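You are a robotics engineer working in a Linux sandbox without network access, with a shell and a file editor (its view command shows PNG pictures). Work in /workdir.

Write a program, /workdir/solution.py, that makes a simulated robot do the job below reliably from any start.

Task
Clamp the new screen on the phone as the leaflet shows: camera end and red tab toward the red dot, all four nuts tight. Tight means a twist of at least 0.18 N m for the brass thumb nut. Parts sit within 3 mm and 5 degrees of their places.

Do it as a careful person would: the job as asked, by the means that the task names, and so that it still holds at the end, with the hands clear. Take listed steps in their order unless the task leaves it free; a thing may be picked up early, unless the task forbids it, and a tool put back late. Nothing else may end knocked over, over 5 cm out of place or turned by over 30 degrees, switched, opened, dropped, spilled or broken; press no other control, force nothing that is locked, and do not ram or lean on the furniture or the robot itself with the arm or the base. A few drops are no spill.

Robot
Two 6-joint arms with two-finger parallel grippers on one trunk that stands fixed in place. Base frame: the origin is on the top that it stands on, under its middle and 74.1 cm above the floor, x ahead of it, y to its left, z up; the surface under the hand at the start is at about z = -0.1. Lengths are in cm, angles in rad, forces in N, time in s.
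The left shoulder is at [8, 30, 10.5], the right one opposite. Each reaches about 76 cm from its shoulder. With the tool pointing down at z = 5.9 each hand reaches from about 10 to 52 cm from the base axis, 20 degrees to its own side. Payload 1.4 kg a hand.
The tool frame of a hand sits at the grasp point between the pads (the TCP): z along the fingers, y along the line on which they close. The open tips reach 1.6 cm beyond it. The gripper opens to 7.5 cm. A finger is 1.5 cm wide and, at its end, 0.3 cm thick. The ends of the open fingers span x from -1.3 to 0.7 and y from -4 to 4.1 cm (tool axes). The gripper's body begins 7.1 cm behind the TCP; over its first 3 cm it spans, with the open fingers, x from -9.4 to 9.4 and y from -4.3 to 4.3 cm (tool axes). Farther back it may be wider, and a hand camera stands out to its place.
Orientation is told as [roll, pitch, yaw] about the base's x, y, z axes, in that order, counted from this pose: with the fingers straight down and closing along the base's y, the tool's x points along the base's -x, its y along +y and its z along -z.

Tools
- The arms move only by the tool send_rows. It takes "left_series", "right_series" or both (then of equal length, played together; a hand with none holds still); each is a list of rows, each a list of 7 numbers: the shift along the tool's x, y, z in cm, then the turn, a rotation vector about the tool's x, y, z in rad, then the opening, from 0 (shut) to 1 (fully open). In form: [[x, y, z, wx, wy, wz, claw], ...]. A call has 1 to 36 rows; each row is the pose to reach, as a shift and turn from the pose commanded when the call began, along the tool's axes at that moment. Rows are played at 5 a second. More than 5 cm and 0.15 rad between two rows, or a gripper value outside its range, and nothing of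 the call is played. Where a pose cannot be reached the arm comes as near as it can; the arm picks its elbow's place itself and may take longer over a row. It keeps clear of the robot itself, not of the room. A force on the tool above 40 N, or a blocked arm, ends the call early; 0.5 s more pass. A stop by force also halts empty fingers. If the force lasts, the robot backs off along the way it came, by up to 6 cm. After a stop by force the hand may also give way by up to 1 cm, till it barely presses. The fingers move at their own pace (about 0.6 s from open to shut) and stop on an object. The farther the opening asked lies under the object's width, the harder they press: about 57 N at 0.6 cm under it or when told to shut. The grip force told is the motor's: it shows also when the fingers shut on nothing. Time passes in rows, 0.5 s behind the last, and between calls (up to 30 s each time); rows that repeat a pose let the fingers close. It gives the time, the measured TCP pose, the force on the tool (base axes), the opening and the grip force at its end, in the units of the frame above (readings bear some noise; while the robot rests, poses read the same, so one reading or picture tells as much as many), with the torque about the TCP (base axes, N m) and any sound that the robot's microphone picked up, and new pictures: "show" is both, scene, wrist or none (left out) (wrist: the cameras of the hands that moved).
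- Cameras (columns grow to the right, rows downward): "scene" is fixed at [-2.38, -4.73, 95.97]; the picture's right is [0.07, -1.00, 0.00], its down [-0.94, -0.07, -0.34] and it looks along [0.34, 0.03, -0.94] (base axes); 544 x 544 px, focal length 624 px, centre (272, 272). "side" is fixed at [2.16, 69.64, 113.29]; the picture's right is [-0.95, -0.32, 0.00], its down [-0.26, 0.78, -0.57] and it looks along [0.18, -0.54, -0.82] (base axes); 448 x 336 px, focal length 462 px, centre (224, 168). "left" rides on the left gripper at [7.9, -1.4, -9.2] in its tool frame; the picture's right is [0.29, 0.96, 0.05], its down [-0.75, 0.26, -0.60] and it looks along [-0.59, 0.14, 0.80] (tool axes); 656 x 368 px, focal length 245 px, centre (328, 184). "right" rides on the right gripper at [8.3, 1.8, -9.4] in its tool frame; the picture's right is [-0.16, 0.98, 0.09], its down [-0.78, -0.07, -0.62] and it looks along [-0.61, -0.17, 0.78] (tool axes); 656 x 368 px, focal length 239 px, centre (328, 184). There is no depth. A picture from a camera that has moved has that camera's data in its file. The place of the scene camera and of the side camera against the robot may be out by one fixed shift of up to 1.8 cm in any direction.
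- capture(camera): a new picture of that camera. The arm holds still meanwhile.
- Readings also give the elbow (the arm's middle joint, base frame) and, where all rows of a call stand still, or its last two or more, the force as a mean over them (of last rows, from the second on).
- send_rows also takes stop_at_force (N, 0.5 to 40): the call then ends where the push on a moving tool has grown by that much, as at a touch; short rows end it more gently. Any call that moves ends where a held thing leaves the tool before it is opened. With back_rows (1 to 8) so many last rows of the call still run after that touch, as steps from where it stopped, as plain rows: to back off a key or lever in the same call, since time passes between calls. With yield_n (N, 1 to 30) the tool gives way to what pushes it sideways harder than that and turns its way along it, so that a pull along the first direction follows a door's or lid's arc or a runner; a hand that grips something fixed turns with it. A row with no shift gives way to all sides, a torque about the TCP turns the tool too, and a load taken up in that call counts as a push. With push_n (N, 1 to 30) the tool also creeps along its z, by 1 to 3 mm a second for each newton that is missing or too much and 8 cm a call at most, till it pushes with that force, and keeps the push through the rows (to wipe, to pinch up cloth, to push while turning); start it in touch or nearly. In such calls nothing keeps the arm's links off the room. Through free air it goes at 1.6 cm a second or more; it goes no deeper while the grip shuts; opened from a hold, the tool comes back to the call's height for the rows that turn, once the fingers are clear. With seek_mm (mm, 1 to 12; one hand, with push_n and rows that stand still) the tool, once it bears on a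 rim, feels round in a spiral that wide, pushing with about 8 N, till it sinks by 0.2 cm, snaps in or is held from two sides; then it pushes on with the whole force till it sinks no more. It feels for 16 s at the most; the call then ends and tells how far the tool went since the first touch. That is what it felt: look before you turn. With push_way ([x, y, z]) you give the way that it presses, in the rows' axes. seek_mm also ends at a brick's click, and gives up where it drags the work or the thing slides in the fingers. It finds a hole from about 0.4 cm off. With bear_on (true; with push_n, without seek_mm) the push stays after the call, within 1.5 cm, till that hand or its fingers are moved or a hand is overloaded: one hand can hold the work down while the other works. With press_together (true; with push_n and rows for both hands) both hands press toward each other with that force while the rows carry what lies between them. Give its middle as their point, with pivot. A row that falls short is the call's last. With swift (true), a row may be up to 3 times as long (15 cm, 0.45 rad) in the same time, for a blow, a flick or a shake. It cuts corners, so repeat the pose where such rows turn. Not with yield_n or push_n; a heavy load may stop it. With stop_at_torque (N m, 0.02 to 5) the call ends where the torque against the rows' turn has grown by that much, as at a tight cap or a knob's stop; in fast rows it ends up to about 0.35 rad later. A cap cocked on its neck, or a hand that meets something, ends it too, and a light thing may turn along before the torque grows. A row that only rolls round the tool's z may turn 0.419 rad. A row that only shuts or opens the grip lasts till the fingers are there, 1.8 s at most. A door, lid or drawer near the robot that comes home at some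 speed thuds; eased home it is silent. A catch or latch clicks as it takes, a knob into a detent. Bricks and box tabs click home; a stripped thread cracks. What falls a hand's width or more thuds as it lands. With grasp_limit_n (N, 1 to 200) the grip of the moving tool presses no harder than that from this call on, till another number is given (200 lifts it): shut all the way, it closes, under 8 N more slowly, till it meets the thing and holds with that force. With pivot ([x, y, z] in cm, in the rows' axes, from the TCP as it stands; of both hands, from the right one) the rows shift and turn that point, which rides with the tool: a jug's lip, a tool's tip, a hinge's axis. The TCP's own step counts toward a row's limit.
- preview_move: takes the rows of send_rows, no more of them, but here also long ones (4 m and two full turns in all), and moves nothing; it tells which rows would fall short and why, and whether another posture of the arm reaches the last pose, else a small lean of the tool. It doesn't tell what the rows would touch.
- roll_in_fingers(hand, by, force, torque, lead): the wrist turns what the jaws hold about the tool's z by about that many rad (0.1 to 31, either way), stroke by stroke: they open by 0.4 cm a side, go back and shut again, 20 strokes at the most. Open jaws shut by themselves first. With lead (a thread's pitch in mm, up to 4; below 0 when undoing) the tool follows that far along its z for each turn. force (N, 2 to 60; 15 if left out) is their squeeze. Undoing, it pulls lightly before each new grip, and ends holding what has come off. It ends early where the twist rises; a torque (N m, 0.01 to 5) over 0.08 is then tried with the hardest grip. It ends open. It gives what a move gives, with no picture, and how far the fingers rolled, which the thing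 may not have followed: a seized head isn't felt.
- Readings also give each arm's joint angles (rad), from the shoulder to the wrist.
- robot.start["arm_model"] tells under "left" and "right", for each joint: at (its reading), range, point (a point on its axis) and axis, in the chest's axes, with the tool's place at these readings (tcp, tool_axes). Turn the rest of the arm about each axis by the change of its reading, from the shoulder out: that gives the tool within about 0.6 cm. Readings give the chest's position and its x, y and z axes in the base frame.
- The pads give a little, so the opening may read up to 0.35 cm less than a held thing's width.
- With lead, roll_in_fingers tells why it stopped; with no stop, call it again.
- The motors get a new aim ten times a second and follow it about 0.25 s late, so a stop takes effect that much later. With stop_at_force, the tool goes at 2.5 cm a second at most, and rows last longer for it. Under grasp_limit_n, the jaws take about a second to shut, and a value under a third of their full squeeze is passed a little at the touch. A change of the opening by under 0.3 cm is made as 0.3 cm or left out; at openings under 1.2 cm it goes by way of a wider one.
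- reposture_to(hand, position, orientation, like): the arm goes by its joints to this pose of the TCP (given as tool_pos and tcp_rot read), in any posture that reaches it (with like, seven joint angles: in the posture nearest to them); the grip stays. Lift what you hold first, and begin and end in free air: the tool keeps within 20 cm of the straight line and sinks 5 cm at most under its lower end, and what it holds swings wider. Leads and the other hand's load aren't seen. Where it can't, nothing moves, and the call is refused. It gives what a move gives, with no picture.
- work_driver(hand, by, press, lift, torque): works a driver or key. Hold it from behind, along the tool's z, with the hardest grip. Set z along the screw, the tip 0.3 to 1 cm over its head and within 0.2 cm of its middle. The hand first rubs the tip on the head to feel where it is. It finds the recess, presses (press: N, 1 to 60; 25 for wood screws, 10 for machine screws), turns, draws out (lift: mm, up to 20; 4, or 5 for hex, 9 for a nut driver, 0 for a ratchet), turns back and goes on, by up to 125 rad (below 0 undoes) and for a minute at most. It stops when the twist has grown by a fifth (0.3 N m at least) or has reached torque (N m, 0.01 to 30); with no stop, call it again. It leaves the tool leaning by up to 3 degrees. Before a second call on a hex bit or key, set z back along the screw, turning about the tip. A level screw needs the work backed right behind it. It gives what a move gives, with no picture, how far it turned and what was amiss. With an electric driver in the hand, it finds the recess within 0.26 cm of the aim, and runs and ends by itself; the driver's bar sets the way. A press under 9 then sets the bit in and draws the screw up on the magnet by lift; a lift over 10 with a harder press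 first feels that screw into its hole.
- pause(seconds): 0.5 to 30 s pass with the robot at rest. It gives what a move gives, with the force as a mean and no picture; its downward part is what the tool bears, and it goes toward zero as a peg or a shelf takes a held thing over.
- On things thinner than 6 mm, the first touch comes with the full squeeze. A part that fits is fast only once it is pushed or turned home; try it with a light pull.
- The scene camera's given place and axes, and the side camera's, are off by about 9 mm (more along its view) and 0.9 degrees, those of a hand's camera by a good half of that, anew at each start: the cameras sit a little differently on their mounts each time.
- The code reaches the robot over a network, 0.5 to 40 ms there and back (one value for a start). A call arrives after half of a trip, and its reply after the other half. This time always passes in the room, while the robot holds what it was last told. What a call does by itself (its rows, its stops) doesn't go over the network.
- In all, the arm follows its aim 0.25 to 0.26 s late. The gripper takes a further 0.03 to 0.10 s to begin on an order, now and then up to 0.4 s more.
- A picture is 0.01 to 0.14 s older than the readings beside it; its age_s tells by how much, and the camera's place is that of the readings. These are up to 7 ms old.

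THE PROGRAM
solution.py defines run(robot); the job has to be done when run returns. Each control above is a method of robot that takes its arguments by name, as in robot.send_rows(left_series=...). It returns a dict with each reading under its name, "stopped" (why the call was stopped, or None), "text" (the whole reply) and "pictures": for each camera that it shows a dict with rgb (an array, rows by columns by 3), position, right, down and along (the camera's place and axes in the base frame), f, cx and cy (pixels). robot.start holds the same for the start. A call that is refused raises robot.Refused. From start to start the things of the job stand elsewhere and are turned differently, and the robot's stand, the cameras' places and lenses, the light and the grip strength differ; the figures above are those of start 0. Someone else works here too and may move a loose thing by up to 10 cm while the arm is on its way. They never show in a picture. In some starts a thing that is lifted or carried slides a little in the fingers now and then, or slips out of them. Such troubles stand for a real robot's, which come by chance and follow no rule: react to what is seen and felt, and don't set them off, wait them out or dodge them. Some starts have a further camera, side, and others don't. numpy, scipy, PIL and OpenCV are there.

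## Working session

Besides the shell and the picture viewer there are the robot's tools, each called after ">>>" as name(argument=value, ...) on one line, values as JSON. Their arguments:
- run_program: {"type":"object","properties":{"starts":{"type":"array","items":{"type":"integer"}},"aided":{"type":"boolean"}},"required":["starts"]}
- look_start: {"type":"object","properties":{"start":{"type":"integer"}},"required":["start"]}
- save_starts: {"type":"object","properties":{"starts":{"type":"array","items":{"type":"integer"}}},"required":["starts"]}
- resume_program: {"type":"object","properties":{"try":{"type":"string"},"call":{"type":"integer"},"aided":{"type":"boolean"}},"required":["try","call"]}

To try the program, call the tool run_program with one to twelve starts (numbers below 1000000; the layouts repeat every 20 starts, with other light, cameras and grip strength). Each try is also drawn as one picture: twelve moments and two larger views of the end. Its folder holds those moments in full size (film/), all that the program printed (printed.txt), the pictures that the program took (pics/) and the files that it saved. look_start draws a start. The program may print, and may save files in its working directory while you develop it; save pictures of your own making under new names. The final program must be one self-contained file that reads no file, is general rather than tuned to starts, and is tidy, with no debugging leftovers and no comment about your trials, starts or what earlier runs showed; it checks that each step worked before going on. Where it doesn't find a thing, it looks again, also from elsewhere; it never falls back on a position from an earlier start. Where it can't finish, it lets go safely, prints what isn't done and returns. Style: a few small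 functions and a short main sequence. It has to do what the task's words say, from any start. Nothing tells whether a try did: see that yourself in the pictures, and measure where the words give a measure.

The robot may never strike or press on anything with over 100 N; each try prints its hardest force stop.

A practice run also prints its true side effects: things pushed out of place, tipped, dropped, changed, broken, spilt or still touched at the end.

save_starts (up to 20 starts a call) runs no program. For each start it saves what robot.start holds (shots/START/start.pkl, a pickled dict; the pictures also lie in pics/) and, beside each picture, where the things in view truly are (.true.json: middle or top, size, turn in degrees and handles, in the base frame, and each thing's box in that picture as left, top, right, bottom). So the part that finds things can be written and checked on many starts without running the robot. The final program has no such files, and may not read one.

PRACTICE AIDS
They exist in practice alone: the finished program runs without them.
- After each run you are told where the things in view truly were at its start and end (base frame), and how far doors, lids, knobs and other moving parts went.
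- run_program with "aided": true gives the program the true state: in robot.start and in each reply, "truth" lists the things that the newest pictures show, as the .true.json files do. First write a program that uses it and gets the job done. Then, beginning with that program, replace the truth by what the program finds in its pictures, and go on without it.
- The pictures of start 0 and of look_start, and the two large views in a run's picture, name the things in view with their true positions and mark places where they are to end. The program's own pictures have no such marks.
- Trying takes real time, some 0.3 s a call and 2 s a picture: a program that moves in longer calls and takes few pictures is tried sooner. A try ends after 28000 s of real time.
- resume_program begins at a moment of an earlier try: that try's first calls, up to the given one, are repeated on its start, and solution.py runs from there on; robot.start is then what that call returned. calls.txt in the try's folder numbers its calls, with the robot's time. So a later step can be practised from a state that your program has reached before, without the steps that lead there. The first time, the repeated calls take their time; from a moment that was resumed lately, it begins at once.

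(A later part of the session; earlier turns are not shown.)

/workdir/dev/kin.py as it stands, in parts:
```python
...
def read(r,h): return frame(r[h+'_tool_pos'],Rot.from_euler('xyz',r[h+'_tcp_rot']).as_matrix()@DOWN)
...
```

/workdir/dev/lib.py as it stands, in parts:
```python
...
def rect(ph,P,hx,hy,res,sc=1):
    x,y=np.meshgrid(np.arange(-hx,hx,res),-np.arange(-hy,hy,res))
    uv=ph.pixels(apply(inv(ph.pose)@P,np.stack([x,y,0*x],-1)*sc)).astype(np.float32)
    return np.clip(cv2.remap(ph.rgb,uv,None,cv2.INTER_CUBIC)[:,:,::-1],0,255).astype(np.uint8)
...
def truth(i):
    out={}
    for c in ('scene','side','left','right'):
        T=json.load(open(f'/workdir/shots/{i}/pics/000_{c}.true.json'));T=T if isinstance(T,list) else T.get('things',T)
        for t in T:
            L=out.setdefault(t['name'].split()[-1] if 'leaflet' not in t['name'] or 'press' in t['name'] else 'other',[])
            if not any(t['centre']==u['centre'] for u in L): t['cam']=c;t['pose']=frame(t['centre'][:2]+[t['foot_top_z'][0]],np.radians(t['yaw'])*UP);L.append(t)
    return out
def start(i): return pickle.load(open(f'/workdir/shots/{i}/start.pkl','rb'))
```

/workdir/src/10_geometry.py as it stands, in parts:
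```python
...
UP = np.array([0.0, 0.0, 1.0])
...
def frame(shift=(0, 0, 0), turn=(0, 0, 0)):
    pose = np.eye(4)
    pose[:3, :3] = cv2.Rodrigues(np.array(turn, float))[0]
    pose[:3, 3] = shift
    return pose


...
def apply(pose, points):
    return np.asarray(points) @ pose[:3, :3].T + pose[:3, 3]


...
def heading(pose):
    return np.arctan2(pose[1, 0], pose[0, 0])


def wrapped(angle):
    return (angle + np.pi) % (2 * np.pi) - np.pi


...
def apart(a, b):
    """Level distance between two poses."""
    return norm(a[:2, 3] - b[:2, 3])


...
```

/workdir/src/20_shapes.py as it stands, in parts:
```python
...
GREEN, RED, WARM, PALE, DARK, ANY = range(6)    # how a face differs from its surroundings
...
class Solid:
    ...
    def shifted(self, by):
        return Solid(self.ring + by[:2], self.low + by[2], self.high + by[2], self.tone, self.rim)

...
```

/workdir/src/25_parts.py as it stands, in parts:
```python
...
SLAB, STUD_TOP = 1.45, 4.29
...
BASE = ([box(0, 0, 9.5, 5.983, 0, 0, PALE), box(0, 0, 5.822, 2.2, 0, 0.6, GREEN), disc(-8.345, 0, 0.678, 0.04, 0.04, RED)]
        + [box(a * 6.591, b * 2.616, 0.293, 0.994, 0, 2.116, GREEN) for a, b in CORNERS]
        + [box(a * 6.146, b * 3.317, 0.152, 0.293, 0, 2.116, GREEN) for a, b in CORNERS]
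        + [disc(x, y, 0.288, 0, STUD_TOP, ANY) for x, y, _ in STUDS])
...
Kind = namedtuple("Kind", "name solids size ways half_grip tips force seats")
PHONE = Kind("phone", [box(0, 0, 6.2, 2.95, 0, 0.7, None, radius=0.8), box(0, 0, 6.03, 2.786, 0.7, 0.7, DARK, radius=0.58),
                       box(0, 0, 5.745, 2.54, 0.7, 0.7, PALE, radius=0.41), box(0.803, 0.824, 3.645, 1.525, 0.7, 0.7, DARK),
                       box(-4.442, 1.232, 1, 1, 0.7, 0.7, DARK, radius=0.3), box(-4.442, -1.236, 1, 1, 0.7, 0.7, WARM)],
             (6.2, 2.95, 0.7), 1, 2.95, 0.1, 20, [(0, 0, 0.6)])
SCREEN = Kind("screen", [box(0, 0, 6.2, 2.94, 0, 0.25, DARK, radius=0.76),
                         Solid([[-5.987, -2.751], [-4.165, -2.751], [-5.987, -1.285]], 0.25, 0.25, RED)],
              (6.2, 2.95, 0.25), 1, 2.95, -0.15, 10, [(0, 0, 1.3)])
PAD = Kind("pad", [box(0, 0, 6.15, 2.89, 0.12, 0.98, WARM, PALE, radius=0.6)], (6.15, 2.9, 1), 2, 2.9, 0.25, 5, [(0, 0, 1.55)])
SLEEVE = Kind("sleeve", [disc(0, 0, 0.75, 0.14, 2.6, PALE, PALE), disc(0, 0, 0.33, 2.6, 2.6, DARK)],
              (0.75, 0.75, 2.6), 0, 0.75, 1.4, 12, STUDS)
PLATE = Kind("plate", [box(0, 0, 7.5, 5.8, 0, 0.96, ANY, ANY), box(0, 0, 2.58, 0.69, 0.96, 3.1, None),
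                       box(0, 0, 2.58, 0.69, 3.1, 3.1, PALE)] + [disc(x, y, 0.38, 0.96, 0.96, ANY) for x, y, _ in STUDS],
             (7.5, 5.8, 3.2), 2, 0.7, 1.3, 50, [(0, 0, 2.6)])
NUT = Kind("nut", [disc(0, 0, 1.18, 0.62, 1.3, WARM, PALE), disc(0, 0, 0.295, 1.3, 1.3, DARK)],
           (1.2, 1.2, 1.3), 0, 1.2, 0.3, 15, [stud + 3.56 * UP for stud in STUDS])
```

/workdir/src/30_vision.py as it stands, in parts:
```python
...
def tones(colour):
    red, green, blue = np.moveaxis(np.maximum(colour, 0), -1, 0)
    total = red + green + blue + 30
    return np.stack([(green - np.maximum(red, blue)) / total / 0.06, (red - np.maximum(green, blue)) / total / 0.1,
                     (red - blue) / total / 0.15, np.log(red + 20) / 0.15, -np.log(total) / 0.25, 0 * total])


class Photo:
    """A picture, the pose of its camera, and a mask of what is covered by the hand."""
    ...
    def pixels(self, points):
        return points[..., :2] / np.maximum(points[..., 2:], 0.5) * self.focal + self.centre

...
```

```bash
cd /workdir && for f in dev/trace.py dev/kit.py dev/e10.py dev/res.py dev/lib.py dev.sh; do echo "#### $f"; cat $f; done
```

```text
#### dev/trace.py
import pickle, os, time
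np.set_printoptions(precision=2, suppress=True, linewidth=200)
TR = dict(n=0, log=None, robot=None, last=None, calls=0, t=0)
def trace(*a):
    if TR['log'] is None: TR['log'] = open('trace.txt', 'w')
    print(f"[{TR['calls']} {TR['t']:.0f}s]", *[round(float(x), 3) if isinstance(x, (float, np.floating)) else x for x in a], file=TR['log'], flush=True)
def trace_move(arm):
    r = arm.reply; TR['t'] = r['t']
    with open('moves.pkl', 'ab') as f: pickle.dump((TR['calls'], arm.side, arm.aim, arm.joints, r[arm.side + '_ft_force'], r[arm.side + '_torque'], arm.chain(arm.joints)), f)
    trace('  mv', arm.side[0], arm.pose()[:3, 3], 'lag', ((arm.aim - arm.joints) * 1000).round().astype(int), 'F', r[arm.side + '_ft_force'], 'w', arm.width, r[arm.side + '_grasp_force'],
          [(k, v) for k, v in r.items() if not k.startswith(('left_', 'right_', 'chest', 'text', 'truth', 'pictures')) and 'joints allow' not in k and k != 't' and v] or '')
def trace_photo(arm, photo):
    os.makedirs('dbg', exist_ok=True)
    photo.name = f"dbg/{TR['calls']:04d}_{arm.side[0] if arm else 's'}"
    if arm: pickle.dump(dict(pic=TR['last'], pose=photo.pose, mount=arm.mount, width=arm.width, joints=arm.joints, offset=arm.offset, side=arm.side, state=TR['survey'].state if TR.get('survey') else None), open(photo.name + '.pkl', 'wb'))
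def trace_fit(photo, at, met):
    if not hasattr(photo, 'name'): return
    if not hasattr(photo, 'im'):
        im = np.clip(photo.rgb[:, :, ::-1], 0, 255).astype(np.uint8)
        photo.im = cv2.resize(im, None, fx=2, fy=2, interpolation=cv2.INTER_CUBIC)
    for p, g in zip(at, met):
        cv2.circle(photo.im, tuple((np.clip((p + .5) * 2 - .5, -99, 3000) * 4).round().astype(int).tolist()), 3, (255, 0, 255) if g else (0, 255, 255), -1, cv2.LINE_AA, 2)
    cv2.imwrite(photo.name + '.jpg', photo.im, [cv2.IMWRITE_JPEG_QUALITY, 88])
class Spy:
    def __init__(s, robot): s.r = robot; s.start = robot.start; s.Refused = robot.Refused; s.truth = robot.start.get('truth'); TR['robot'] = s
    def __getattr__(s, name):
        def call(**k):
            r = getattr(s.r, name)(**k); TR['calls'] += 1
            if r.get('pictures'):
                p = list(r['pictures'].values())[0]
                TR['last'] = dict(p, rgb=None, png=sorted(os.listdir('pics'), key=lambda f: (int(f.split('_')[0]), f.endswith('png')))[-1])
                s.truth = r.get('truth')
            return r
        return call
def true(name):
    return [(t['centre'], t['yaw'], t['tilt']) for t in (TR['robot'].truth or []) if name in t['name'].split()]
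#### dev/kit.py
MM=np.array([10,10,10,1e3,1e3,1e3])
class Kit:
    def __init__(k,robot):
        k.robot=robot=Spy(robot);k.arms=[Arm(robot,s) for s in('left','right')];k.T={}
        for t in robot.truth: k.T.setdefault(t['name'].split()[-1],[]).append(frame(t['centre'][:2]+[t['foot_top_z'][0]],np.radians(t['yaw'])*UP))
        k.sc=robot.start['truth'][0]['size'][0]/19
        k.sv=TR['survey']=Survey(k.arms,raised(k.T['base'][0],SLAB*k.sc),k.sc);trace('true',k.sv.state[12:],k.sc);k.built=list(BASE)
        for a in k.arms: a.home=a.pose()
    def see_base(k,arm,ph,first=False):
        sv=k.sv
        if first: f=ph.fit(k.built,sv.base,sv.scale,[2,2,2,.1,.1,.1],ph.slide(k.built,scaled(inv(ph.pose)@sv.base,1/sv.scale),3),(20,14,10,8,5,3,2,2))
        else: f=ph.fit(k.built,sv.base,sv.scale,[.5,.5,.5,.02,.02,.03],None,(10,8,5,3,2,2))
        trace('base',f.share,f.count);view=inv(ph.pose)@f.pose;sv.update(arm,view);return arm.pose()@arm.mount@view
    def survey(k,arm):
        arm.calibrate();sv=k.sv
        for tw,back,h in ((0,4,11),(1.2,3,9),(-1.2,3,9)):
            arm.move(tool_at([*sv.base[:2,3],h],arm.bearing(sv.base)+tw)@frame([back,0,0]));k.see_base(arm,arm.look(),True)
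        trace(sv.state[:12]*1000,sv.state[12:16],sv.scale)
    def travel(k,arm,P,z=9):
        a=arm.pose();arm.move(raised(a,max(0,z-a[2,3])),raised(P,max(0,z-P[2,3])),P)
    def doubt(k,kind,a=1,t=.02): return [a,a,a if kind.ways else .15,t,t,.1 if kind.ways else .001]
    def pick(k,arm,kind,P,S):
        s=k.sv.scale
        yaws=[0,np.pi] if kind.ways else [arm.bearing(P)-heading(P)]
        def tw(Q): q,m=arm.solve(raised(Q,4.5),.06);return abs(q[5])+30*m
        opts=[(tool_at([0,0,kind.tips*s+1.6],y),S@frame(turn=j*UP)) for y in yaws for j in (np.arange(kind.ways or 18)*2*np.pi/(kind.ways or 18))]
        G,S=min(opts,key=lambda o:max(tw(P@o[0])*(kind.ways>0),tw(o[1]@o[0])))
        arm.claw=min(1,(2*kind.half_grip*s+1.6)/7.5);top=(kind.size[2]-kind.tips)*s
        k.travel(arm,raised(P@G,top+3))
        if not kind.ways:
            arm.look();c=min(true(kind.name),key=lambda t:norm(t[0]-P[:3,3]))[0]
            if norm(c[:2]-P[:2,3])>1: P=frame([*(c[:2]-P[:2,3]),0])@P;k.travel(arm,raised(P@G,top+3))
        for h,span in ((top+.7,2.5),(None,.6)):
            f=arm.look().search(kind.solids,P,s,k.doubt(kind),span);trace(kind.name,f.share,f.count,difference(P,f.pose));P=f.pose if kind.ways else levelled(f.pose)
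            if f.share<.4: raise Trouble('lost '+kind.name)
            if h: arm.creep(raised(P@G,h))
        arm.creep(P@G);trace('down',difference(arm.pose(),P@G))
        arm.grip(0,kind.force,6);H=inv(arm.pose())@P;trace('width',arm.width,2*kind.half_grip*k.sc)
        arm.move(raised(arm.pose(),3),pace=1)
        f=arm.look().fit(kind.solids,arm.pose()@H,s,k.doubt(kind,.5,.05 if kind.ways else .02));k.H=inv(arm.pose())@f.pose;trace('held',f.share,f.count,difference(H,k.H),difference(inv(G),k.H))
        return S
    def measure(k,arm,kind,L):
        s=k.sv.scale;ph=arm.look();f=ph.fit(kind.solids,arm.pose()@k.H,s,k.doubt(kind,.3,.03 if kind.ways else .01),None,(5,3,2,2));H=inv(arm.pose())@f.pose
        trace('held',f.share,f.count,difference(k.H,H)*MM);ph.cover(f.pose,[x.vertices()*s for x in kind.solids[:2]])
        S=k.see_base(arm,ph)@L;trace('off',difference(S,arm.pose()@H)*MM);return S,H
    def place(k,arm,kind,S,entry,end,release=True):
        s=k.sv.scale;L=inv(k.sv.base)@S
        k.travel(arm,raised(S,entry*s+1.5)@inv(k.H),10.5)
        S,H=k.measure(arm,kind,L);E=S@frame(entry*s*UP)@inv(H);arm.poise(E,.7)
        for i in range(2):
            S,H=k.measure(arm,kind,L);E=S@frame(entry*s*UP)@inv(H);arm.trim(E,H[:3,3],.035)
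        arm.dip(raised(E,-.4),H[:3,3]);trace('went',difference(S,arm.pose()@H)*MM,entry*s*10)
        if kind is not NUT: arm.creep(S@frame(end*UP)@inv(H));trace('went',difference(S,arm.pose()@H)*MM)
        arm.look();k.tell(kind,S)
        if not release: return S,H
        arm.grip(2*kind.half_grip*s+1,None,3);arm.move(raised(arm.pose(),4),pace=1);arm.look();k.tell(kind,S)
        k.built+=[x.shifted(L[:3,3]/s) for x in kind.solids[:None if kind in(PLATE,NUT) else 1]]
    def tell(k,kind,S): trace('true',true('base'),sorted(true(kind.name),key=lambda t:norm(t[0]-S[:3,3]))[:1])
    def near(k,n): return sorted(k.T[n],key=lambda P:abs(norm(P[:2,3]-k.arms[1].points[0,:2])-30))
#### dev/e10.py
TIP=np.array([.5,0,1.6])
def tipz(arm): return apply(arm.pose(),TIP)[2]
class Kit2(Kit):
    def touch_base(k,arm):
        sv=k.sv;arm.claw=2.5/7.5
        y=min((heading(sv.base)+j*np.pi/2 for j in range(4)),key=lambda y:abs(wrapped(y-arm.bearing(sv.base))))
        T=tool_at(sv.base[:3,3]+(1.6+.6*sv.scale)*UP,y)
        k.travel(arm,raised(T,5));arm.move(raised(T,1));arm.lower(raised(T,-1))
        B=k.see_base(arm,arm.look());trace('TOUCH',(apply(inv(B)@arm.pose(),TIP)[2]-.6*sv.scale)*10,'scale',sv.scale,k.sc)
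        arm.move(raised(T,5))
    def pick_round(k,arm,kind,P):
        s=k.sv.scale;P=frame([*P[:2,3],k.sv.bench]);r=norm(P[:2,3]-arm.points[0,:2]);G=tool_at([0,0,1.6],arm.bearing(P)+1.2*(not 19<r<43))
        arm.claw=min(1,(2*kind.half_grip*s+1.6)/7.5);top=kind.size[2]*s
        k.travel(arm,raised(P@G,top+3))
        arm.look();c=min(true(kind.name),key=lambda t:norm(t[0]-P[:3,3]))[0]
        if norm(c[:2]-P[:2,3])>1: P=frame([*(c[:2]-P[:2,3]),0])@P;k.travel(arm,raised(P@G,top+3))
        for h,span in ((top+.8,2.5),(1,.6)):
            f=arm.look().search(kind.solids,P,s,k.doubt(kind),span);trace(kind.name,f.share,f.count,difference(P,f.pose));P=frame(f.pose[:3,3])
            if f.share<.3: raise Trouble('lost '+kind.name)
            arm.creep(raised(P@G,h))
        g=arm.lower(raised(P@G,-1.2));trace('BENCH',g-1.2)
        ph=arm.look();ray=P[:3,3]+top*UP-ph.pose[:3,3];P=frame(ray*(tipz(arm)-P[2,3])/ray[2])@P
        f=ph.fit(kind.solids,P,s,[.3,.3,.001,.001,.001,.001],None,(5,3,2,2));trace('at bench',f.share,difference(P,f.pose)*MM);P=frame(f.pose[:3,3])
        arm.creep(raised(P@G,kind.tips*s+.15));arm.creep(raised(P@G,kind.tips*s));trace('down',difference(arm.pose(),raised(P@G,kind.tips*s))*MM)
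        arm.grip(0,kind.force,6);H=inv(arm.pose())@P;H[1,3]=0;trace('width',arm.width,2*kind.half_grip*k.sc)
        arm.look();arm.move(raised(arm.pose(),3),pace=1);k.H=H
        k.H=k.held(arm,kind,arm.look())
    def held(k,arm,kind,ph):
        f=ph.fit(kind.solids,arm.pose()@k.H,k.sv.scale,[.3,.3,.3,.03,.03,.1] if kind.ways else [.1,.1,.002,.005,.005,.001],None,(5,3,2,2));H=inv(arm.pose())@f.pose
        trace('held',f.share,f.count,(H-k.H)[:3,3]*10,H[:3,3]);return H
    def measure(k,arm,kind,L):
        s=k.sv.scale;ph=arm.look();H=k.held(arm,kind,ph);ph.cover(arm.pose()@H,[x.vertices()*s for x in kind.solids[:2]])
        S=(k.sv.base if kind is PLATE else k.see_base(arm,ph))@L
        if not kind.ways: S=S@frame(turn=heading(inv(S)@arm.pose()@H)*UP)
        trace('off',difference(S,arm.pose()@H)*MM);return S,H
    def put(k,arm,kind,S,entry,end):
        s=k.sv.scale
        if not kind.ways: S=frame(S[:3,3],heading(tool_at([0,0,0],arm.bearing(S)+1.4)@k.H)*UP)
        L=inv(k.sv.base)@S
        k.travel(arm,raised(S,entry*s+1.5)@inv(k.H),9.5)
        for t in range(5):
            S,H=k.measure(arm,kind,L);E=S@frame(entry*s*UP)@inv(H);arm.poise(E,.7)
            S,H=k.measure(arm,kind,L);E=S@frame(entry*s*UP)@inv(H)@frame([(0,.15,-.15,0,0)[t],(0,0,0,.15,-.15)[t],0]);arm.trim(E,H[:3,3],not kind.ways)
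            arm.dip((arm.pose()-E)[2,3]+.35);trace('DIP',difference(E@H,arm.pose()@H)*MM,difference(E,arm.pose())[:3]*10)
            arm.look();k.tell(kind,S)
            if kind.name=='nut': return S,H
            T=raised(E,end-entry*s);T[:2,3]=arm.pose()[:2,3];g=arm.lower(T);trace('LOWER',g,difference(E@H,arm.pose()@H)*MM)
            if .5<g<1.6 and kind.name=='sleeve':
                TR['led']=TR.get('led',0)+1
                if TR['led']%2: trace('LOWER release on ledge');break
                for d in ((0,.25),(0,-.25),(.25,0),(-.25,0)):
                    g=arm.lower(T@frame([*d,0]));trace('LOWER wiggle',g,difference(E@H,arm.pose()@H)*MM)
                    if g<.5: break
                break
            if g<.5: break
            arm.look();k.tell(kind,S);arm.creep(raised(E,1.2))
        else: raise Trouble('blocked')
        arm.grip(2*kind.half_grip*s+1,None,3);arm.move(raised(arm.pose(),4),pace=1);arm.look();k.tell(kind,S)
        k.built+=[x.shifted(L[:3,3]/s) for x in kind.solids[:None if kind is PLATE else 1]]
def run(robot):
    k=Kit2(robot);L,R=k.arms;sv=k.sv;arm=R
    k.survey(R);s=sv.scale
    try:
        kind=SLEEVE._replace(tips=1.2,force=25)
        for seat,P in zip(kind.seats,k.near('sleeve')):
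            for t in range(2):
                try: trace('===== sleeve');k.pick_round(arm,kind,P);k.put(arm,kind,sv.base@frame(np.array(seat)*s),4.29,1.5);break
                except Trouble as e:
                    print(e);k.travel(arm,arm.home);k.robot.capture(camera='scene');P=frame(max((t[0] for t in true('sleeve') if t[0][2]<sv.bench+2),key=lambda c:min(norm(c[:2]-Q[:2,3]) for Q in k.T['sleeve'])))
        trace('===== plate');P=k.T['plate'][0]
        if P[1,3]>0: k.travel(R,R.home);arm=L;k.survey(L)
        S=k.pick(arm,PLATE,P,sv.base@frame(2.6*s*UP));k.put(arm,PLATE,S,1.69,0)
        if arm is L: k.travel(L,L.home);arm=R
        kind=NUT._replace(tips=.1,force=25);seat=min(kind.seats,key=lambda p:norm(apply(sv.base,p)-arm.points[0]))*s
        trace('===== nut');k.pick_round(arm,kind,k.near('nut')[0]);S,H=k.put(arm,kind,sv.base@frame(seat),.73,0)
        def tell(tag): arm.look();trace(tag,difference(C,arm.pose())[:3]*10,true('base'),sorted(true('nut'),key=lambda t:norm(t[0]-S[:3,3]))[:1],arm.reply['right_ft_force'],arm.reply['right_torque'],arm.joints[5],arm.width)
        arm.dip(.15);C=frame((arm.pose()@H)[:3,3]);b=arm.bearing(C);z=C[2,3]+H[2,3]-.1;y=1.4;high=0
        for i in range(14):
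            for y in np.arange(y-.4,-2,-.4) if i>5 else (0,-1.9):
                arm.move(tool_at([*C[:2,3],z],b+y));tell(f'TURN {i}')
                high+=abs(arm.reply['right_torque'][2])>.3
                if high>1: break
            arm.grip(3.6,None,3);z=max(z-.06,S[2,3]+1.8)
            if high>1: break
            y=1.9;arm.move(tool_at([*C[:2,3],z],b+y));arm.grip(0,15,5);tell('SHUT')
        arm.move(raised(arm.pose(),4));tell('END')
    except Trouble as e: print(e)
#### dev/res.py
MM=np.array([10,10,10,1e3,1e3,1e3])
def restore(robot,run,call,side='right'):
    import glob
    robot=Spy(robot);rep=robot.start;robot.start=pickle.load(open(f"/workdir/shots/{run.split('start')[1]}/start.pkl",'rb'))
    arm=Arm(robot,side);f=open(f'/workdir/runs/{run}/moves.pkl','rb')
    while (m:=pickle.load(f))[0]<=call:
        if m[1]==side: aim=m[2]
    d=pickle.load(open([p for p in sorted(glob.glob(f'/workdir/runs/{run}/dbg/*_{side[0]}.pkl')) if int(os.path.basename(p)[:4])<=call][-1],'rb'))
    arm.mount,arm.offset,arm.claw=d['mount'],d['offset'],0;arm.note(rep,aim)
    return arm,frame(d['state'][12:15],d['state'][15]*UP),d['state'][16]
def teller(arm,C):
    def tell(tag):
        arm.look();r=arm.reply;trace(tag,difference(C,arm.pose())[:3]*10,round(np.degrees(heading(arm.pose())),1),true('base')[0][:2],min(true('nut'),key=lambda t:norm(t[0]-C[:3,3])),r['right_ft_force'],r['right_torque'][2],((arm.aim-arm.joints)[[1,5]]*1e3).round(),arm.width,r['right_grasp_force'],r.get('sound',''),'CRACK' if 'crack' in r['text'] else '')
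    return tell
#### dev/lib.py
import pickle,sys,glob,json,os,re
for f in sorted(glob.glob('/workdir/src/*.py')): exec(compile(open(f).read(),f,'exec'))
sys.path.append('/workdir');from mont import mont
np.set_printoptions(precision=3,suppress=True,linewidth=190)
def trace(*a): pass
def trace_fit(photo,at,met): photo.marks=getattr(photo,'marks',[])+[(at,met)]
def load(path):
    d=pickle.load(open(path if path.endswith('pkl') else path+'.pkl','rb'));run=os.path.dirname(os.path.dirname(path))
    d['pic']['rgb']=cv2.imread(f"{run}/pics/{d['pic']['png']}")[:,:,::-1]
    ph=Photo(d['pic']);ph.pose=d['pose'];ph.d=d;ph.tool=d['pose']@inv(d['mount']);ph.cover(ph.tool,Fingers(d['width']).hulls());return ph
def draw(ph,z=2,last=None):
    im=cv2.resize(np.clip(ph.rgb[:,:,::-1],0,255).astype(np.uint8),None,fx=z,fy=z,interpolation=cv2.INTER_CUBIC)
    for at,met in getattr(ph,'marks',[])[last:]:
        for p,g in zip(at,met): cv2.circle(im,tuple((np.clip((p+.5)*z-.5,-99,4000)*4).round().astype(int).tolist()),4,(255,0,255) if g else (0,255,255),-1,cv2.LINE_AA,2)
    return im
def rect(ph,P,hx,hy,res,sc=1):
    x,y=np.meshgrid(np.arange(-hx,hx,res),-np.arange(-hy,hy,res))
    uv=ph.pixels(apply(inv(ph.pose)@P,np.stack([x,y,0*x],-1)*sc)).astype(np.float32)
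    return np.clip(cv2.remap(ph.rgb,uv,None,cv2.INTER_CUBIC)[:,:,::-1],0,255).astype(np.uint8)
def moves(run):
    out=[];f=open(f'/workdir/runs/{run}/moves.pkl','rb')
    while 1:
        try: out.append(pickle.load(f))
        except EOFError: return out
def truth(i):
    out={}
    for c in ('scene','side','left','right'):
        T=json.load(open(f'/workdir/shots/{i}/pics/000_{c}.true.json'));T=T if isinstance(T,list) else T.get('things',T)
        for t in T:
            L=out.setdefault(t['name'].split()[-1] if 'leaflet' not in t['name'] or 'press' in t['name'] else 'other',[])
            if not any(t['centre']==u['centre'] for u in L): t['cam']=c;t['pose']=frame(t['centre'][:2]+[t['foot_top_z'][0]],np.radians(t['yaw'])*UP);L.append(t)
    return out
def start(i): return pickle.load(open(f'/workdir/shots/{i}/start.pkl','rb'))
#### dev.sh
#!/bin/sh
# dev build: sources + tracing + an experiment
cd /workdir && cat src/*.py dev/trace.py "$@" > solution.py
```

```bash
cd /workdir && sed -n 55,72p src/30_vision.py; ls dev v | head -150; cat shots/0/pics/000_scene.true.json | head -80
```

```text
        level = tones(colour)[tone, each]
        right_way = np.clip(level[:, 2:-8] - level[:, 8:-2] + LENIENCE[tone, None], 0, 1)
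        slope, steps = norm(colour[:, 6:-4] - colour[:, 4:-6], axis=2), steps[6:-6]
        before, here, after = slope[:, :-2], slope[:, 1:-1], slope[:, 2:]
        clear = (here >= before) * (here > after) * (here > 4) * right_way[:, 1:-1] * here / (here + 15)
        best = each, (clear * np.exp(-0.8 * (steps / reach) ** 2)).argmax(1)
        between = np.clip((after - before) / np.maximum(2 * here - before - after, 1e-3), -1, 1) / 4
        return (steps + between)[best], clear[best] * (clear[best] > 0.15)

    def slide(self, solids, view, span):
        """The view, shifted by up to span to where the tones suit the outline best."""
        points, _, normal, tone = self.outline(solids, view)
        some = np.flatnonzero(tone != ANY)
        some = some[::len(some) // 150 + 1]
        points, normal, tone = apply(view, points[some]), normal[some], tone[some]
        across = np.linspace(-span, span, 21)
        ray = points.mean(0) / norm(points.mean(0))
        shifts = np.array([[x, y, 0] + d * ray for x, y, d in product(across, across, (-1, -0.5, 0, 0.5, 1))])
dev:
ba.py
ba2.py
cams.pkl
e10.py
e11.py
e12.py
e2.py
e3.py
e4.py
e5.py
e6.py
e7.py
e8.py
e9.py
fing.pkl
kin.py
kit.py
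lib.py
res.py
t1.py
t10.py
t11.py
t12.py
t13.py
t14.py
t15.py
t16.py
t17.py
t18.py
t19.py
t2.py
t3.py
t4.py
t5.py
t6.py
t7.py
t8.py
t9.py
trace.py
vis0.py
vis1.py

v:
a.png
b.png
c.png
g.png
g0.png
g1.png
g2.png
g3.png
g4.png
leaf.png
{"time_s": 0.0, "things": [{"name": "press base", "centre": [24.8, 5.1, 2.5], "size": [17.6, 11.1, 5.3], "yaw": -131.0, "tilt": 0, "foot_top_z": [-0.1, 5.2], "box": [162, 259, 290, 384]}, {"name": "screenless phone", "centre": [24.7, 23.9, 1.7], "size": [11.5, 5.5, 0.6], "yaw": -179.0, "tilt": 0, "foot_top_z": [1.4, 2.0], "box": [83, 275, 128, 347]}, {"name": "red-tabbed screen", "centre": [22.8, 32.3, 1.5], "size": [11.5, 5.5, 0.2], "yaw": -166.0, "tilt": 0, "foot_top_z": [1.4, 1.6], "box": [33, 283, 71, 357]}, {"name": "orange press pad", "centre": [42.3, 21.8, 0.3], "size": [11.4, 5.4, 0.9], "yaw": -59.0, "tilt": 0, "foot_top_z": [-0.1, 0.8], "box": [101, 188, 174, 241]}, {"name": "press plate", "centre": [43.1, 4.3, 1.3], "size": [13.9, 10.8, 3.0], "yaw": -94.0, "tilt": 0, "foot_top_z": [-0.1, 2.8], "box": [194, 182, 286, 251]}, {"name": "white stop sleeve", "centre": [19.5, -18.3, 1.1], "size": [1.4, 1.4, 2.4], "yaw": 99.0, "tilt": 0, "foot_top_z": [-0.1, 2.3], "box": [369, 356, 380, 368]}, {"name": "white stop sleeve", "centre": [36.3, -24.1, 1.1], "size": [1.4, 1.4, 2.4], "yaw": 125.0, "tilt": 0, "foot_top_z": [-0.1, 2.3], "box": [406, 256, 418, 269]}, {"name": "white stop sleeve", "centre": [27.9, -14.1, 1.1], "size": [1.4, 1.4, 2.4], "yaw": -25.0, "tilt": 0, "foot_top_z": [-0.1, 2.3], "box": [344, 301, 354, 314]}, {"name": "white stop sleeve", "centre": [49.7, -13.3, 1.1], "size": [1.4, 1.4, 2.4], "yaw": 177.0, "tilt": 0, "foot_top_z": [-0.1, 2.3], "box": [343, 178, 352, 192]}, {"name": "brass thumb nut", "centre": [36.5, -11.2, 0.5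], "size": [2.3, 2.3, 1.2], "yaw": 141.0, "tilt": 0, "foot_top_z": [-0.1, 1.1], "box": [325, 250, 339, 265]}, {"name": "brass thumb nut", "centre": [44.7, -13.9, 0.5], "size": [2.3, 2.3, 1.2], "yaw": 37.0, "tilt": 0, "foot_top_z": [-0.1, 1.1], "box": [343, 206, 357, 220]}, {"name": "brass thumb nut", "centre": [61.8, -15.3, 0.5], "size": [2.3, 2.3, 1.2], "yaw": 41.0, "tilt": 0, "foot_top_z": [-0.1, 1.1], "box": [355, 120, 368, 133]}, {"name": "brass thumb nut", "centre": [44.7, -9.6, 0.5], "size": [2.3, 2.3, 1.2], "yaw": 28.0, "tilt": 0, "foot_top_z": [-0.1, 1.1], "box": [318, 204, 332, 218]}, {"name": "screen press leaflet", "centre": [60.7, 11.3, 12.9], "size": [41.2, 18.9, 26.0], "yaw": -77.0, "tilt": 0, "foot_top_z": [-0.1, 25.9], "box": [44, 0, 334, 186]}, {"name": "lamp lens", "centre": [35.3, 64.7, 0.4], "size": [7.3, 3.8, 1.0], "yaw": -79.0, "tilt": 0, "foot_top_z": [-0.1, 0.9]}]}
```

View /workdir/start0/pics/000_scene.png

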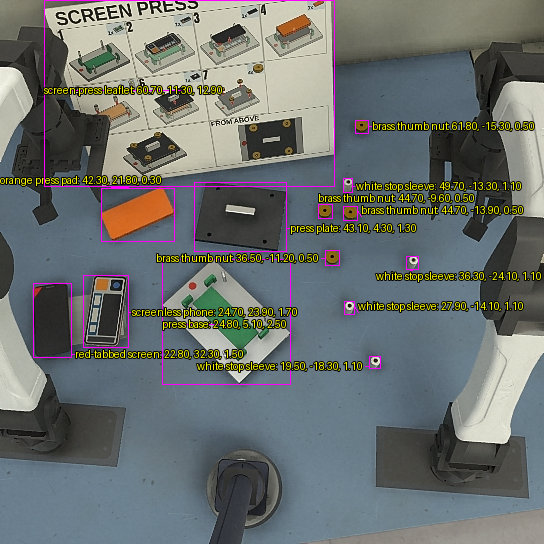

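```bash
cd /workdir && cat > src/35_finder.py <<'EOF'
# ---------------------------------------------------------------- looking for things

def probes(solids):
    """Rows of point, outward step, tone and weight round the tops of the solids."""
    rows = []
    for solid in solids:
        if solid.tone is not None:
            girth = np.ptp(solid.ring, axis=0).min()
            some = np.linspace(0, len(solid.marks), 4 + int(min(20, 6 * girth)), endpoint=False).astype(int)
            rows += [[*solid.marks[k] + solid.high * UP, *solid.out[solid.side[k]] * (0.18 + 0.04 * girth), solid.tone]
                     for k in some]
    return np.array(rows)


def sweep(photo, rows, yaws, middle, span, scale):
    """Level poses round a middle where the picture suits the probes, the best first, each with its score."""
    step = 0.3 if len(yaws) > 1 else 0.12
    size, rim = int(2 * span / step / scale), int(norm(rows[:, :2] + rows[:, 3:5], axis=1).max() / step) + 2
    grid = np.dstack([*np.mgrid[-rim:size + rim, -rim:size + rim] - size / 2, np.zeros((size + 2 * rim,) * 2)]) * step
    layers = {}
    for height, tone in set(zip(rows[:, 2], rows[:, 6])):
        at = photo.pixels(apply(inv(photo.pose), middle + (grid + height * UP) * scale)).astype(np.float32)
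        shown = np.where(photo.covered, np.nan, photo.tones[min(int(tone), DARK)])
        layers[height, tone] = cv2.remap(shown, at, None, cv2.INTER_LINEAR, borderValue=np.nan)
    scores = np.zeros((len(yaws), size, size), np.float32)
    for score, yaw in zip(scores, yaws):
        corners = [apply(frame(turn=yaw * UP), rows[:, :3] + way * rows[:, 3:6]) / step + rim + 0.5 for way in (-1, 1)]
        for row, *pair in zip(rows, *np.array(corners, int)):
            inner, outer = (layers[row[2], row[6]][i:i + size, j:j + size] for i, j, _ in pair)
            contrast = cv2.patchNaNs(np.clip(inner - outer, -1, 1), 0.15)
            score += (abs(contrast) if row[6] == ANY else contrast) / len(rows)
    best, found = scores.max(0), []
    for _ in range(8):
        i, j = np.unravel_index(best.argmax(), best.shape)
        found.append((best[i, j], frame(middle + grid[i + rim, j + rim] * scale, yaws[scores[:, i, j].argmax()] * UP)))
        cv2.circle(best, (int(j), int(i)), int(2 / step), -1, -1)
    return found


EOF
cat > dev/f1.py <<'EOF'
exec(open('/workdir/dev/lib.py').read())
import time
BK=Kind('base',[s.shifted(SLAB*UP) for s in BASE[:3]],(9.5,6,5.7),1,0,0,0,0)
for i in range(int(sys.argv[1]),int(sys.argv[2])):
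    S=start(i);T=truth(i);ph=Photo(S['pictures']['scene']);sc=T['base'][0]['size'][0]/19;line=f'{i:2d} f{ph.focal:.0f} ';t0=time.time()
    for kind in (BK,PHONE,SCREEN,PAD,PLATE,SLEEVE,NUT):
        yaws=np.arange(0,2*np.pi/kind.ways,np.pi/30) if kind.ways else [0]
        F=sweep(ph,probes(kind.solids),yaws,np.array([35,0,1 if kind in(PHONE,SCREEN) else -.4]),48,1 if kind is BK else sc)
        tr=T.get(kind.name,[])
        if kind is BK: off=(tr[0]['pose']-F[0][1])[:3,3]*[1,1,0];ph.pose=frame(off)@ph.pose;line+=f'off{off[:2].round(1)} y{wrapped(heading(F[0][1])-heading(tr[0]["pose"])):.2f} {F[0][0]:.2f}/{F[1][0]:.2f}';continue
        ok=[any(apart(P,t['pose'])<2.5 and (not kind.ways or abs(wrapped((heading(P)-heading(t['pose']))*kind.ways))<.4) for t in tr) for s,P in F]
        line+=f' |{kind.name[:2]} '+' '.join(f'{100*s:.0f}' for (s,P),o in zip(F,ok) if o)+f' x{100*max([s for (s,P),o in zip(F,ok) if not o]):.0f}'
    print(line,f'{time.time()-t0:.0f}s',flush=True)
EOF
(python3 dev/f1.py 0 20 > v/o1.txt 2>&1 & python3 dev/f1.py 20 40 > v/o2.txt 2>&1; wait; cat v/o1.txt v/o2.txt)
```

```text
 0 f624 off[1.2 0.9] y-0.02 0.70/0.50 |ph 53 x29 |sc 91 55 52 x64 |pa 100 59 57 x47 |pl 87 x67 |sl 100 100 100 100 x92 |nu 100 100 100 100 x75 2s
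 1 f512 off[ 0.3 -0.1] y-0.02 1.00/0.55 |ph 46 x39 |sc 70 x57 |pa 78 50 x67 |pl 95 x72 |sl 100 100 100 100 x73 |nu 100 100 100 98 x71 1s
 2 f515 off[ 1.9 -1.8] y0.00 0.83/0.54 |ph 54 x32 |sc  x65 |pa 90 54 x59 |pl 91 x72 |sl 100 100 100 100 x64 |nu 100 100 100 100 x72 1s
 3 f544 off[-1.5  0.5] y-0.05 0.79/0.54 |ph 42 x27 |sc 93 51 x57 |pa 100 57 x52 |pl 86 x60 |sl 100 100 100 100 x66 |nu 100 100 100 100 x73 1s
 4 f747 off[0.6 0.9] y0.02 0.60/0.44 |ph 46 x31 |sc 55 x58 |pa 96 48 x64 |pl 79 x64 |sl 100 100 100 100 x78 |nu 100 100 100 100 x73 2s
 5 f578 off[-2.3 -0.7] y0.03 0.95/0.56 |ph 44 x29 |sc 87 x59 |pa 100 59 x58 |pl 98 x61 |sl 100 100 100 100 x75 |nu 100 100 100 100 x72 1s
 6 f588 off[-1.4  0.3] y-0.02 0.81/0.53 |ph 27 25 x27 |sc 79 x56 |pa 100 60 58 x51 |pl 95 x62 |sl 100 100 100 100 x72 |nu 100 100 100 59 x67 1s
 7 f559 off[ 0.5 -0.5] y0.00 0.98/0.53 |ph 50 x30 |sc 76 51 x60 |pa 94 62 x58 |pl 78 x69 |sl 100 100 100 100 x71 |nu 100 100 100 98 x72 1s
 8 f667 off[ 0.8 -1. ] y-0.07 0.80/0.51 |ph 60 x30 |sc 95 51 x62 |pa 100 61 59 x50 |pl 87 x69 |sl 100 100 100 100 x83 |nu 100 100 100 x70 2s
 9 f630 off[-3.  -2.2] y-0.00 0.85/0.59 |ph 48 x31 |sc  x61 |pa 95 63 57 x52 |pl 85 x61 |sl 100 100 100 100 x71 |nu 100 100 100 72 x71 1s
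10 f613 off[-0.1  1.1] y0.03 0.97/0.53 |ph 42 x32 |sc 74 x54 |pa 100 59 56 x51 |pl 91 x70 |sl 100 100 100 100 x92 |nu 100 100 100 96 x72 1s
11 f682 off[0. 0.] y-0.00 0.98/0.45 |ph 42 x33 |sc 84 x59 |pa 100 60 x57 |pl 95 x64 |sl 100 100 100 100 x69 |nu 100 100 100 100 x72 1s
12 f576 off[1.5 0.3] y-0.05 0.91/0.48 |ph 47 x34 |sc 91 x60 |pa 96 54 51 x62 |pl 98 x59 |sl 100 100 100 100 x68 |nu 100 100 100 100 x74 1s
13 f714 off[0.1 1.4] y-0.00 0.86/0.46 |ph 53 x30 |sc 57 x64 |pa 100 61 58 x51 |pl 77 x71 |sl 100 100 100 100 x86 |nu 100 100 100 100 x73 2s
14 f593 off[ 0.  -0.5] y0.00 0.86/0.50 |ph 50 29 x30 |sc 84 x60 |pa 96 55 x67 |pl 80 x61 |sl 100 100 100 100 x72 |nu 100 100 100 100 x72 1s
15 f422 off[-1.5 -0.3] y-0.03 0.87/0.52 |ph 38 x29 |sc 54 x62 |pa 100 55 x59 |pl 81 x66 |sl 100 100 98 98 x71 |nu 100 100 97 97 x69 1s
16 f663 off[-0.5 -1.5] y-0.03 0.92/0.51 |ph 48 x29 |sc 82 x58 |pa 100 59 58 x55 |pl 94 x66 |sl 100 100 100 100 x80 |nu 100 100 100 100 x74 1s
17 f528 off[-0.7  0. ] y-0.03 0.94/0.46 |ph 55 31 x30 |sc 98 x59 |pa 100 61 58 x53 |pl 77 x69 |sl 100 100 100 100 x79 |nu 100 100 100 100 x72 1s
18 f550 off[-0.9  0.2] y-0.05 0.91/0.48 |ph 47 x32 |sc 76 x59 |pa 40 x70 |pl 82 x63 |sl 100 100 100 100 x65 |nu 100 100 100 86 x72 1s
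19 f608 off[-0.4  0.3] y0.03 0.99/0.57 |ph 55 31 x32 |sc 69 x56 |pa 100 59 59 x53 |pl 86 x62 |sl 100 100 100 100 x72 |nu 100 100 100 100 x71 1s
20 f603 off[3.3 0.6] y-0.02 0.72/0.48 |ph 56 x32 |sc 83 x61 |pa 100 60 59 x49 |pl 88 x70 |sl 100 100 100 100 x84 |nu 100 100 100 100 x73 2s
21 f495 off[-3.9 -1. ] y-0.02 0.98/0.49 |ph 52 x30 |sc 69 x55 |pa 90 50 x65 |pl 87 x61 |sl 100 100 100 100 x74 |nu 100 100 100 x70 1s
22 f494 off[ 2.8 -0.9] y0.00 0.88/0.53 |ph 46 x31 |sc 68 x62 |pa 89 50 x57 |pl 85 x69 |sl 100 100 100 100 x67 |nu 100 100 100 100 x72 1s
23 f485 off[ 0.  -1.3] y-0.05 0.72/0.54 |ph 46 x29 |sc 79 x56 |pa 88 67 x49 |pl 87 x67 |sl 100 100 100 100 x59 |nu 100 100 100 84 x71 1s
24 f591 off[ 0.6 -2.4] y0.02 0.73/0.47 |ph 45 x31 |sc 95 53 x58 |pa 100 59 58 x53 |pl 82 x67 |sl 100 100 100 100 x91 |nu 100 100 100 100 x77 2s
25 f595 off[-0.5  1.1] y0.03 0.93/0.57 |ph 52 x29 |sc 68 x54 |pa 100 59 59 x54 |pl 91 x64 |sl 100 100 100 100 x71 |nu 100 100 100 100 x73 1s
26 f573 off[3.1 1.8] y-0.02 0.87/0.58 |ph 31 x27 |sc 65 x57 |pa 100 60 59 x51 |pl 88 x62 |sl 100 100 100 100 x75 |nu 100 100 100 100 x58 1s
27 f632 off[-1.6 -0.2] y0.00 0.98/0.49 |ph 46 x29 |sc 91 x60 |pa 79 72 x49 |pl 84 x62 |sl 100 100 100 100 x70 |nu 100 100 100 100 x73 1s
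28 f621 off[-0.1  2.3] y0.03 0.91/0.52 |ph 58 x27 |sc 62 x63 |pa 80 71 49 x45 |pl 92 x63 |sl 100 100 100 100 x83 |nu 99 96 95 x71 2s
29 f551 off[1.2 1.4] y-0.00 0.91/0.51 |ph 41 x25 |sc  x58 |pa 92 55 x63 |pl 92 x71 |sl 100 100 100 100 x85 |nu 100 100 100 79 x71 1s
30 f690 off[-0.7  0.8] y0.03 0.92/0.53 |ph 37 x30 |sc 69 x59 |pa 100 60 58 x51 |pl 90 x69 |sl 100 100 100 100 x91 |nu 100 100 100 100 x72 1s
31 f747 off[0.6 0. ] y-0.00 0.98/0.46 |ph 42 x29 |sc 91 x56 |pa 100 59 x58 |pl 91 x63 |sl 100 100 100 100 x72 |nu 100 100 100 100 x71 1s
32 f557 off[ 0.3 -0.6] y0.05 0.91/0.51 |ph 43 x36 |sc 67 x59 |pa 91 52 x60 |pl 97 x58 |sl 100 100 100 100 x66 |nu 100 100 100 100 x71 1s
33 f608 off[0.4 0.8] y-0.00 0.85/0.48 |ph  x30 |sc 89 61 51 x56 |pa 51 x58 |pl 67 x59 |sl 100 98 98 98 x73 |nu 100 97 96 93 x63 2s
34 f747 off[-0.3  1.6] y0.00 0.83/0.51 |ph 52 x33 |sc 93 54 x59 |pa 88 52 x69 |pl 85 x64 |sl 100 100 100 100 x68 |nu 100 100 100 100 x72 2s
35 f648 off[-0.  -2.4] y-0.03 0.69/0.47 |ph 61 x29 |sc 86 x62 |pa 100 58 58 x50 |pl 90 x69 |sl 100 100 100 100 x83 |nu 100 100 100 69 x72 1s
36 f551 off[0.4 1.2] y-0.03 0.99/0.52 |ph 42 28 x34 |sc 81 x62 |pa 97 67 57 x57 |pl 96 x71 |sl 100 100 100 98 x79 |nu 100 100 100 99 x72 1s
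37 f524 off[1.1 0.3] y-0.03 1.00/0.47 |ph 48 x26 |sc 94 50 x60 |pa 100 60 56 x55 |pl 90 x75 |sl 100 100 100 100 x68 |nu 100 100 100 99 x72 1s
38 f549 off[ 1.2 -2.2] y-0.05 0.97/0.50 |ph 45 x30 |sc 77 x55 |pa 61 52 x53 |pl 94 x65 |sl 100 100 100 100 x69 |nu 100 100 100 80 x74 1s
39 f747 off[-0.1  0. ] y0.03 0.98/0.56 |ph 56 x31 |sc  x54 |pa 100 59 58 x48 |pl 88 x65 |sl 100 100 100 100 x69 |nu 100 100 100 100 x72 1s
```

```bash
cd /workdir && cat > dev/f2.py <<'EOF'
exec(open('/workdir/dev/lib.py').read())
ims=[]
for i in (0,3,4,6,10,13,15,26,28,30,31,33):
    S=start(i);T=truth(i);ph=Photo(S['pictures']['scene'])
    P=frame((T['phone'][0]['pose'][:3,3]+T['screen'][0]['pose'][:3,3])/2)
    ims.append(rect(ph,P,14,14,.1))
cv2.imwrite('v/a.png',np.vstack([np.hstack(ims[k:k+4]) for k in (0,4,8)]))
EOF
python3 dev/f2.py
```

```text
(no output)
```

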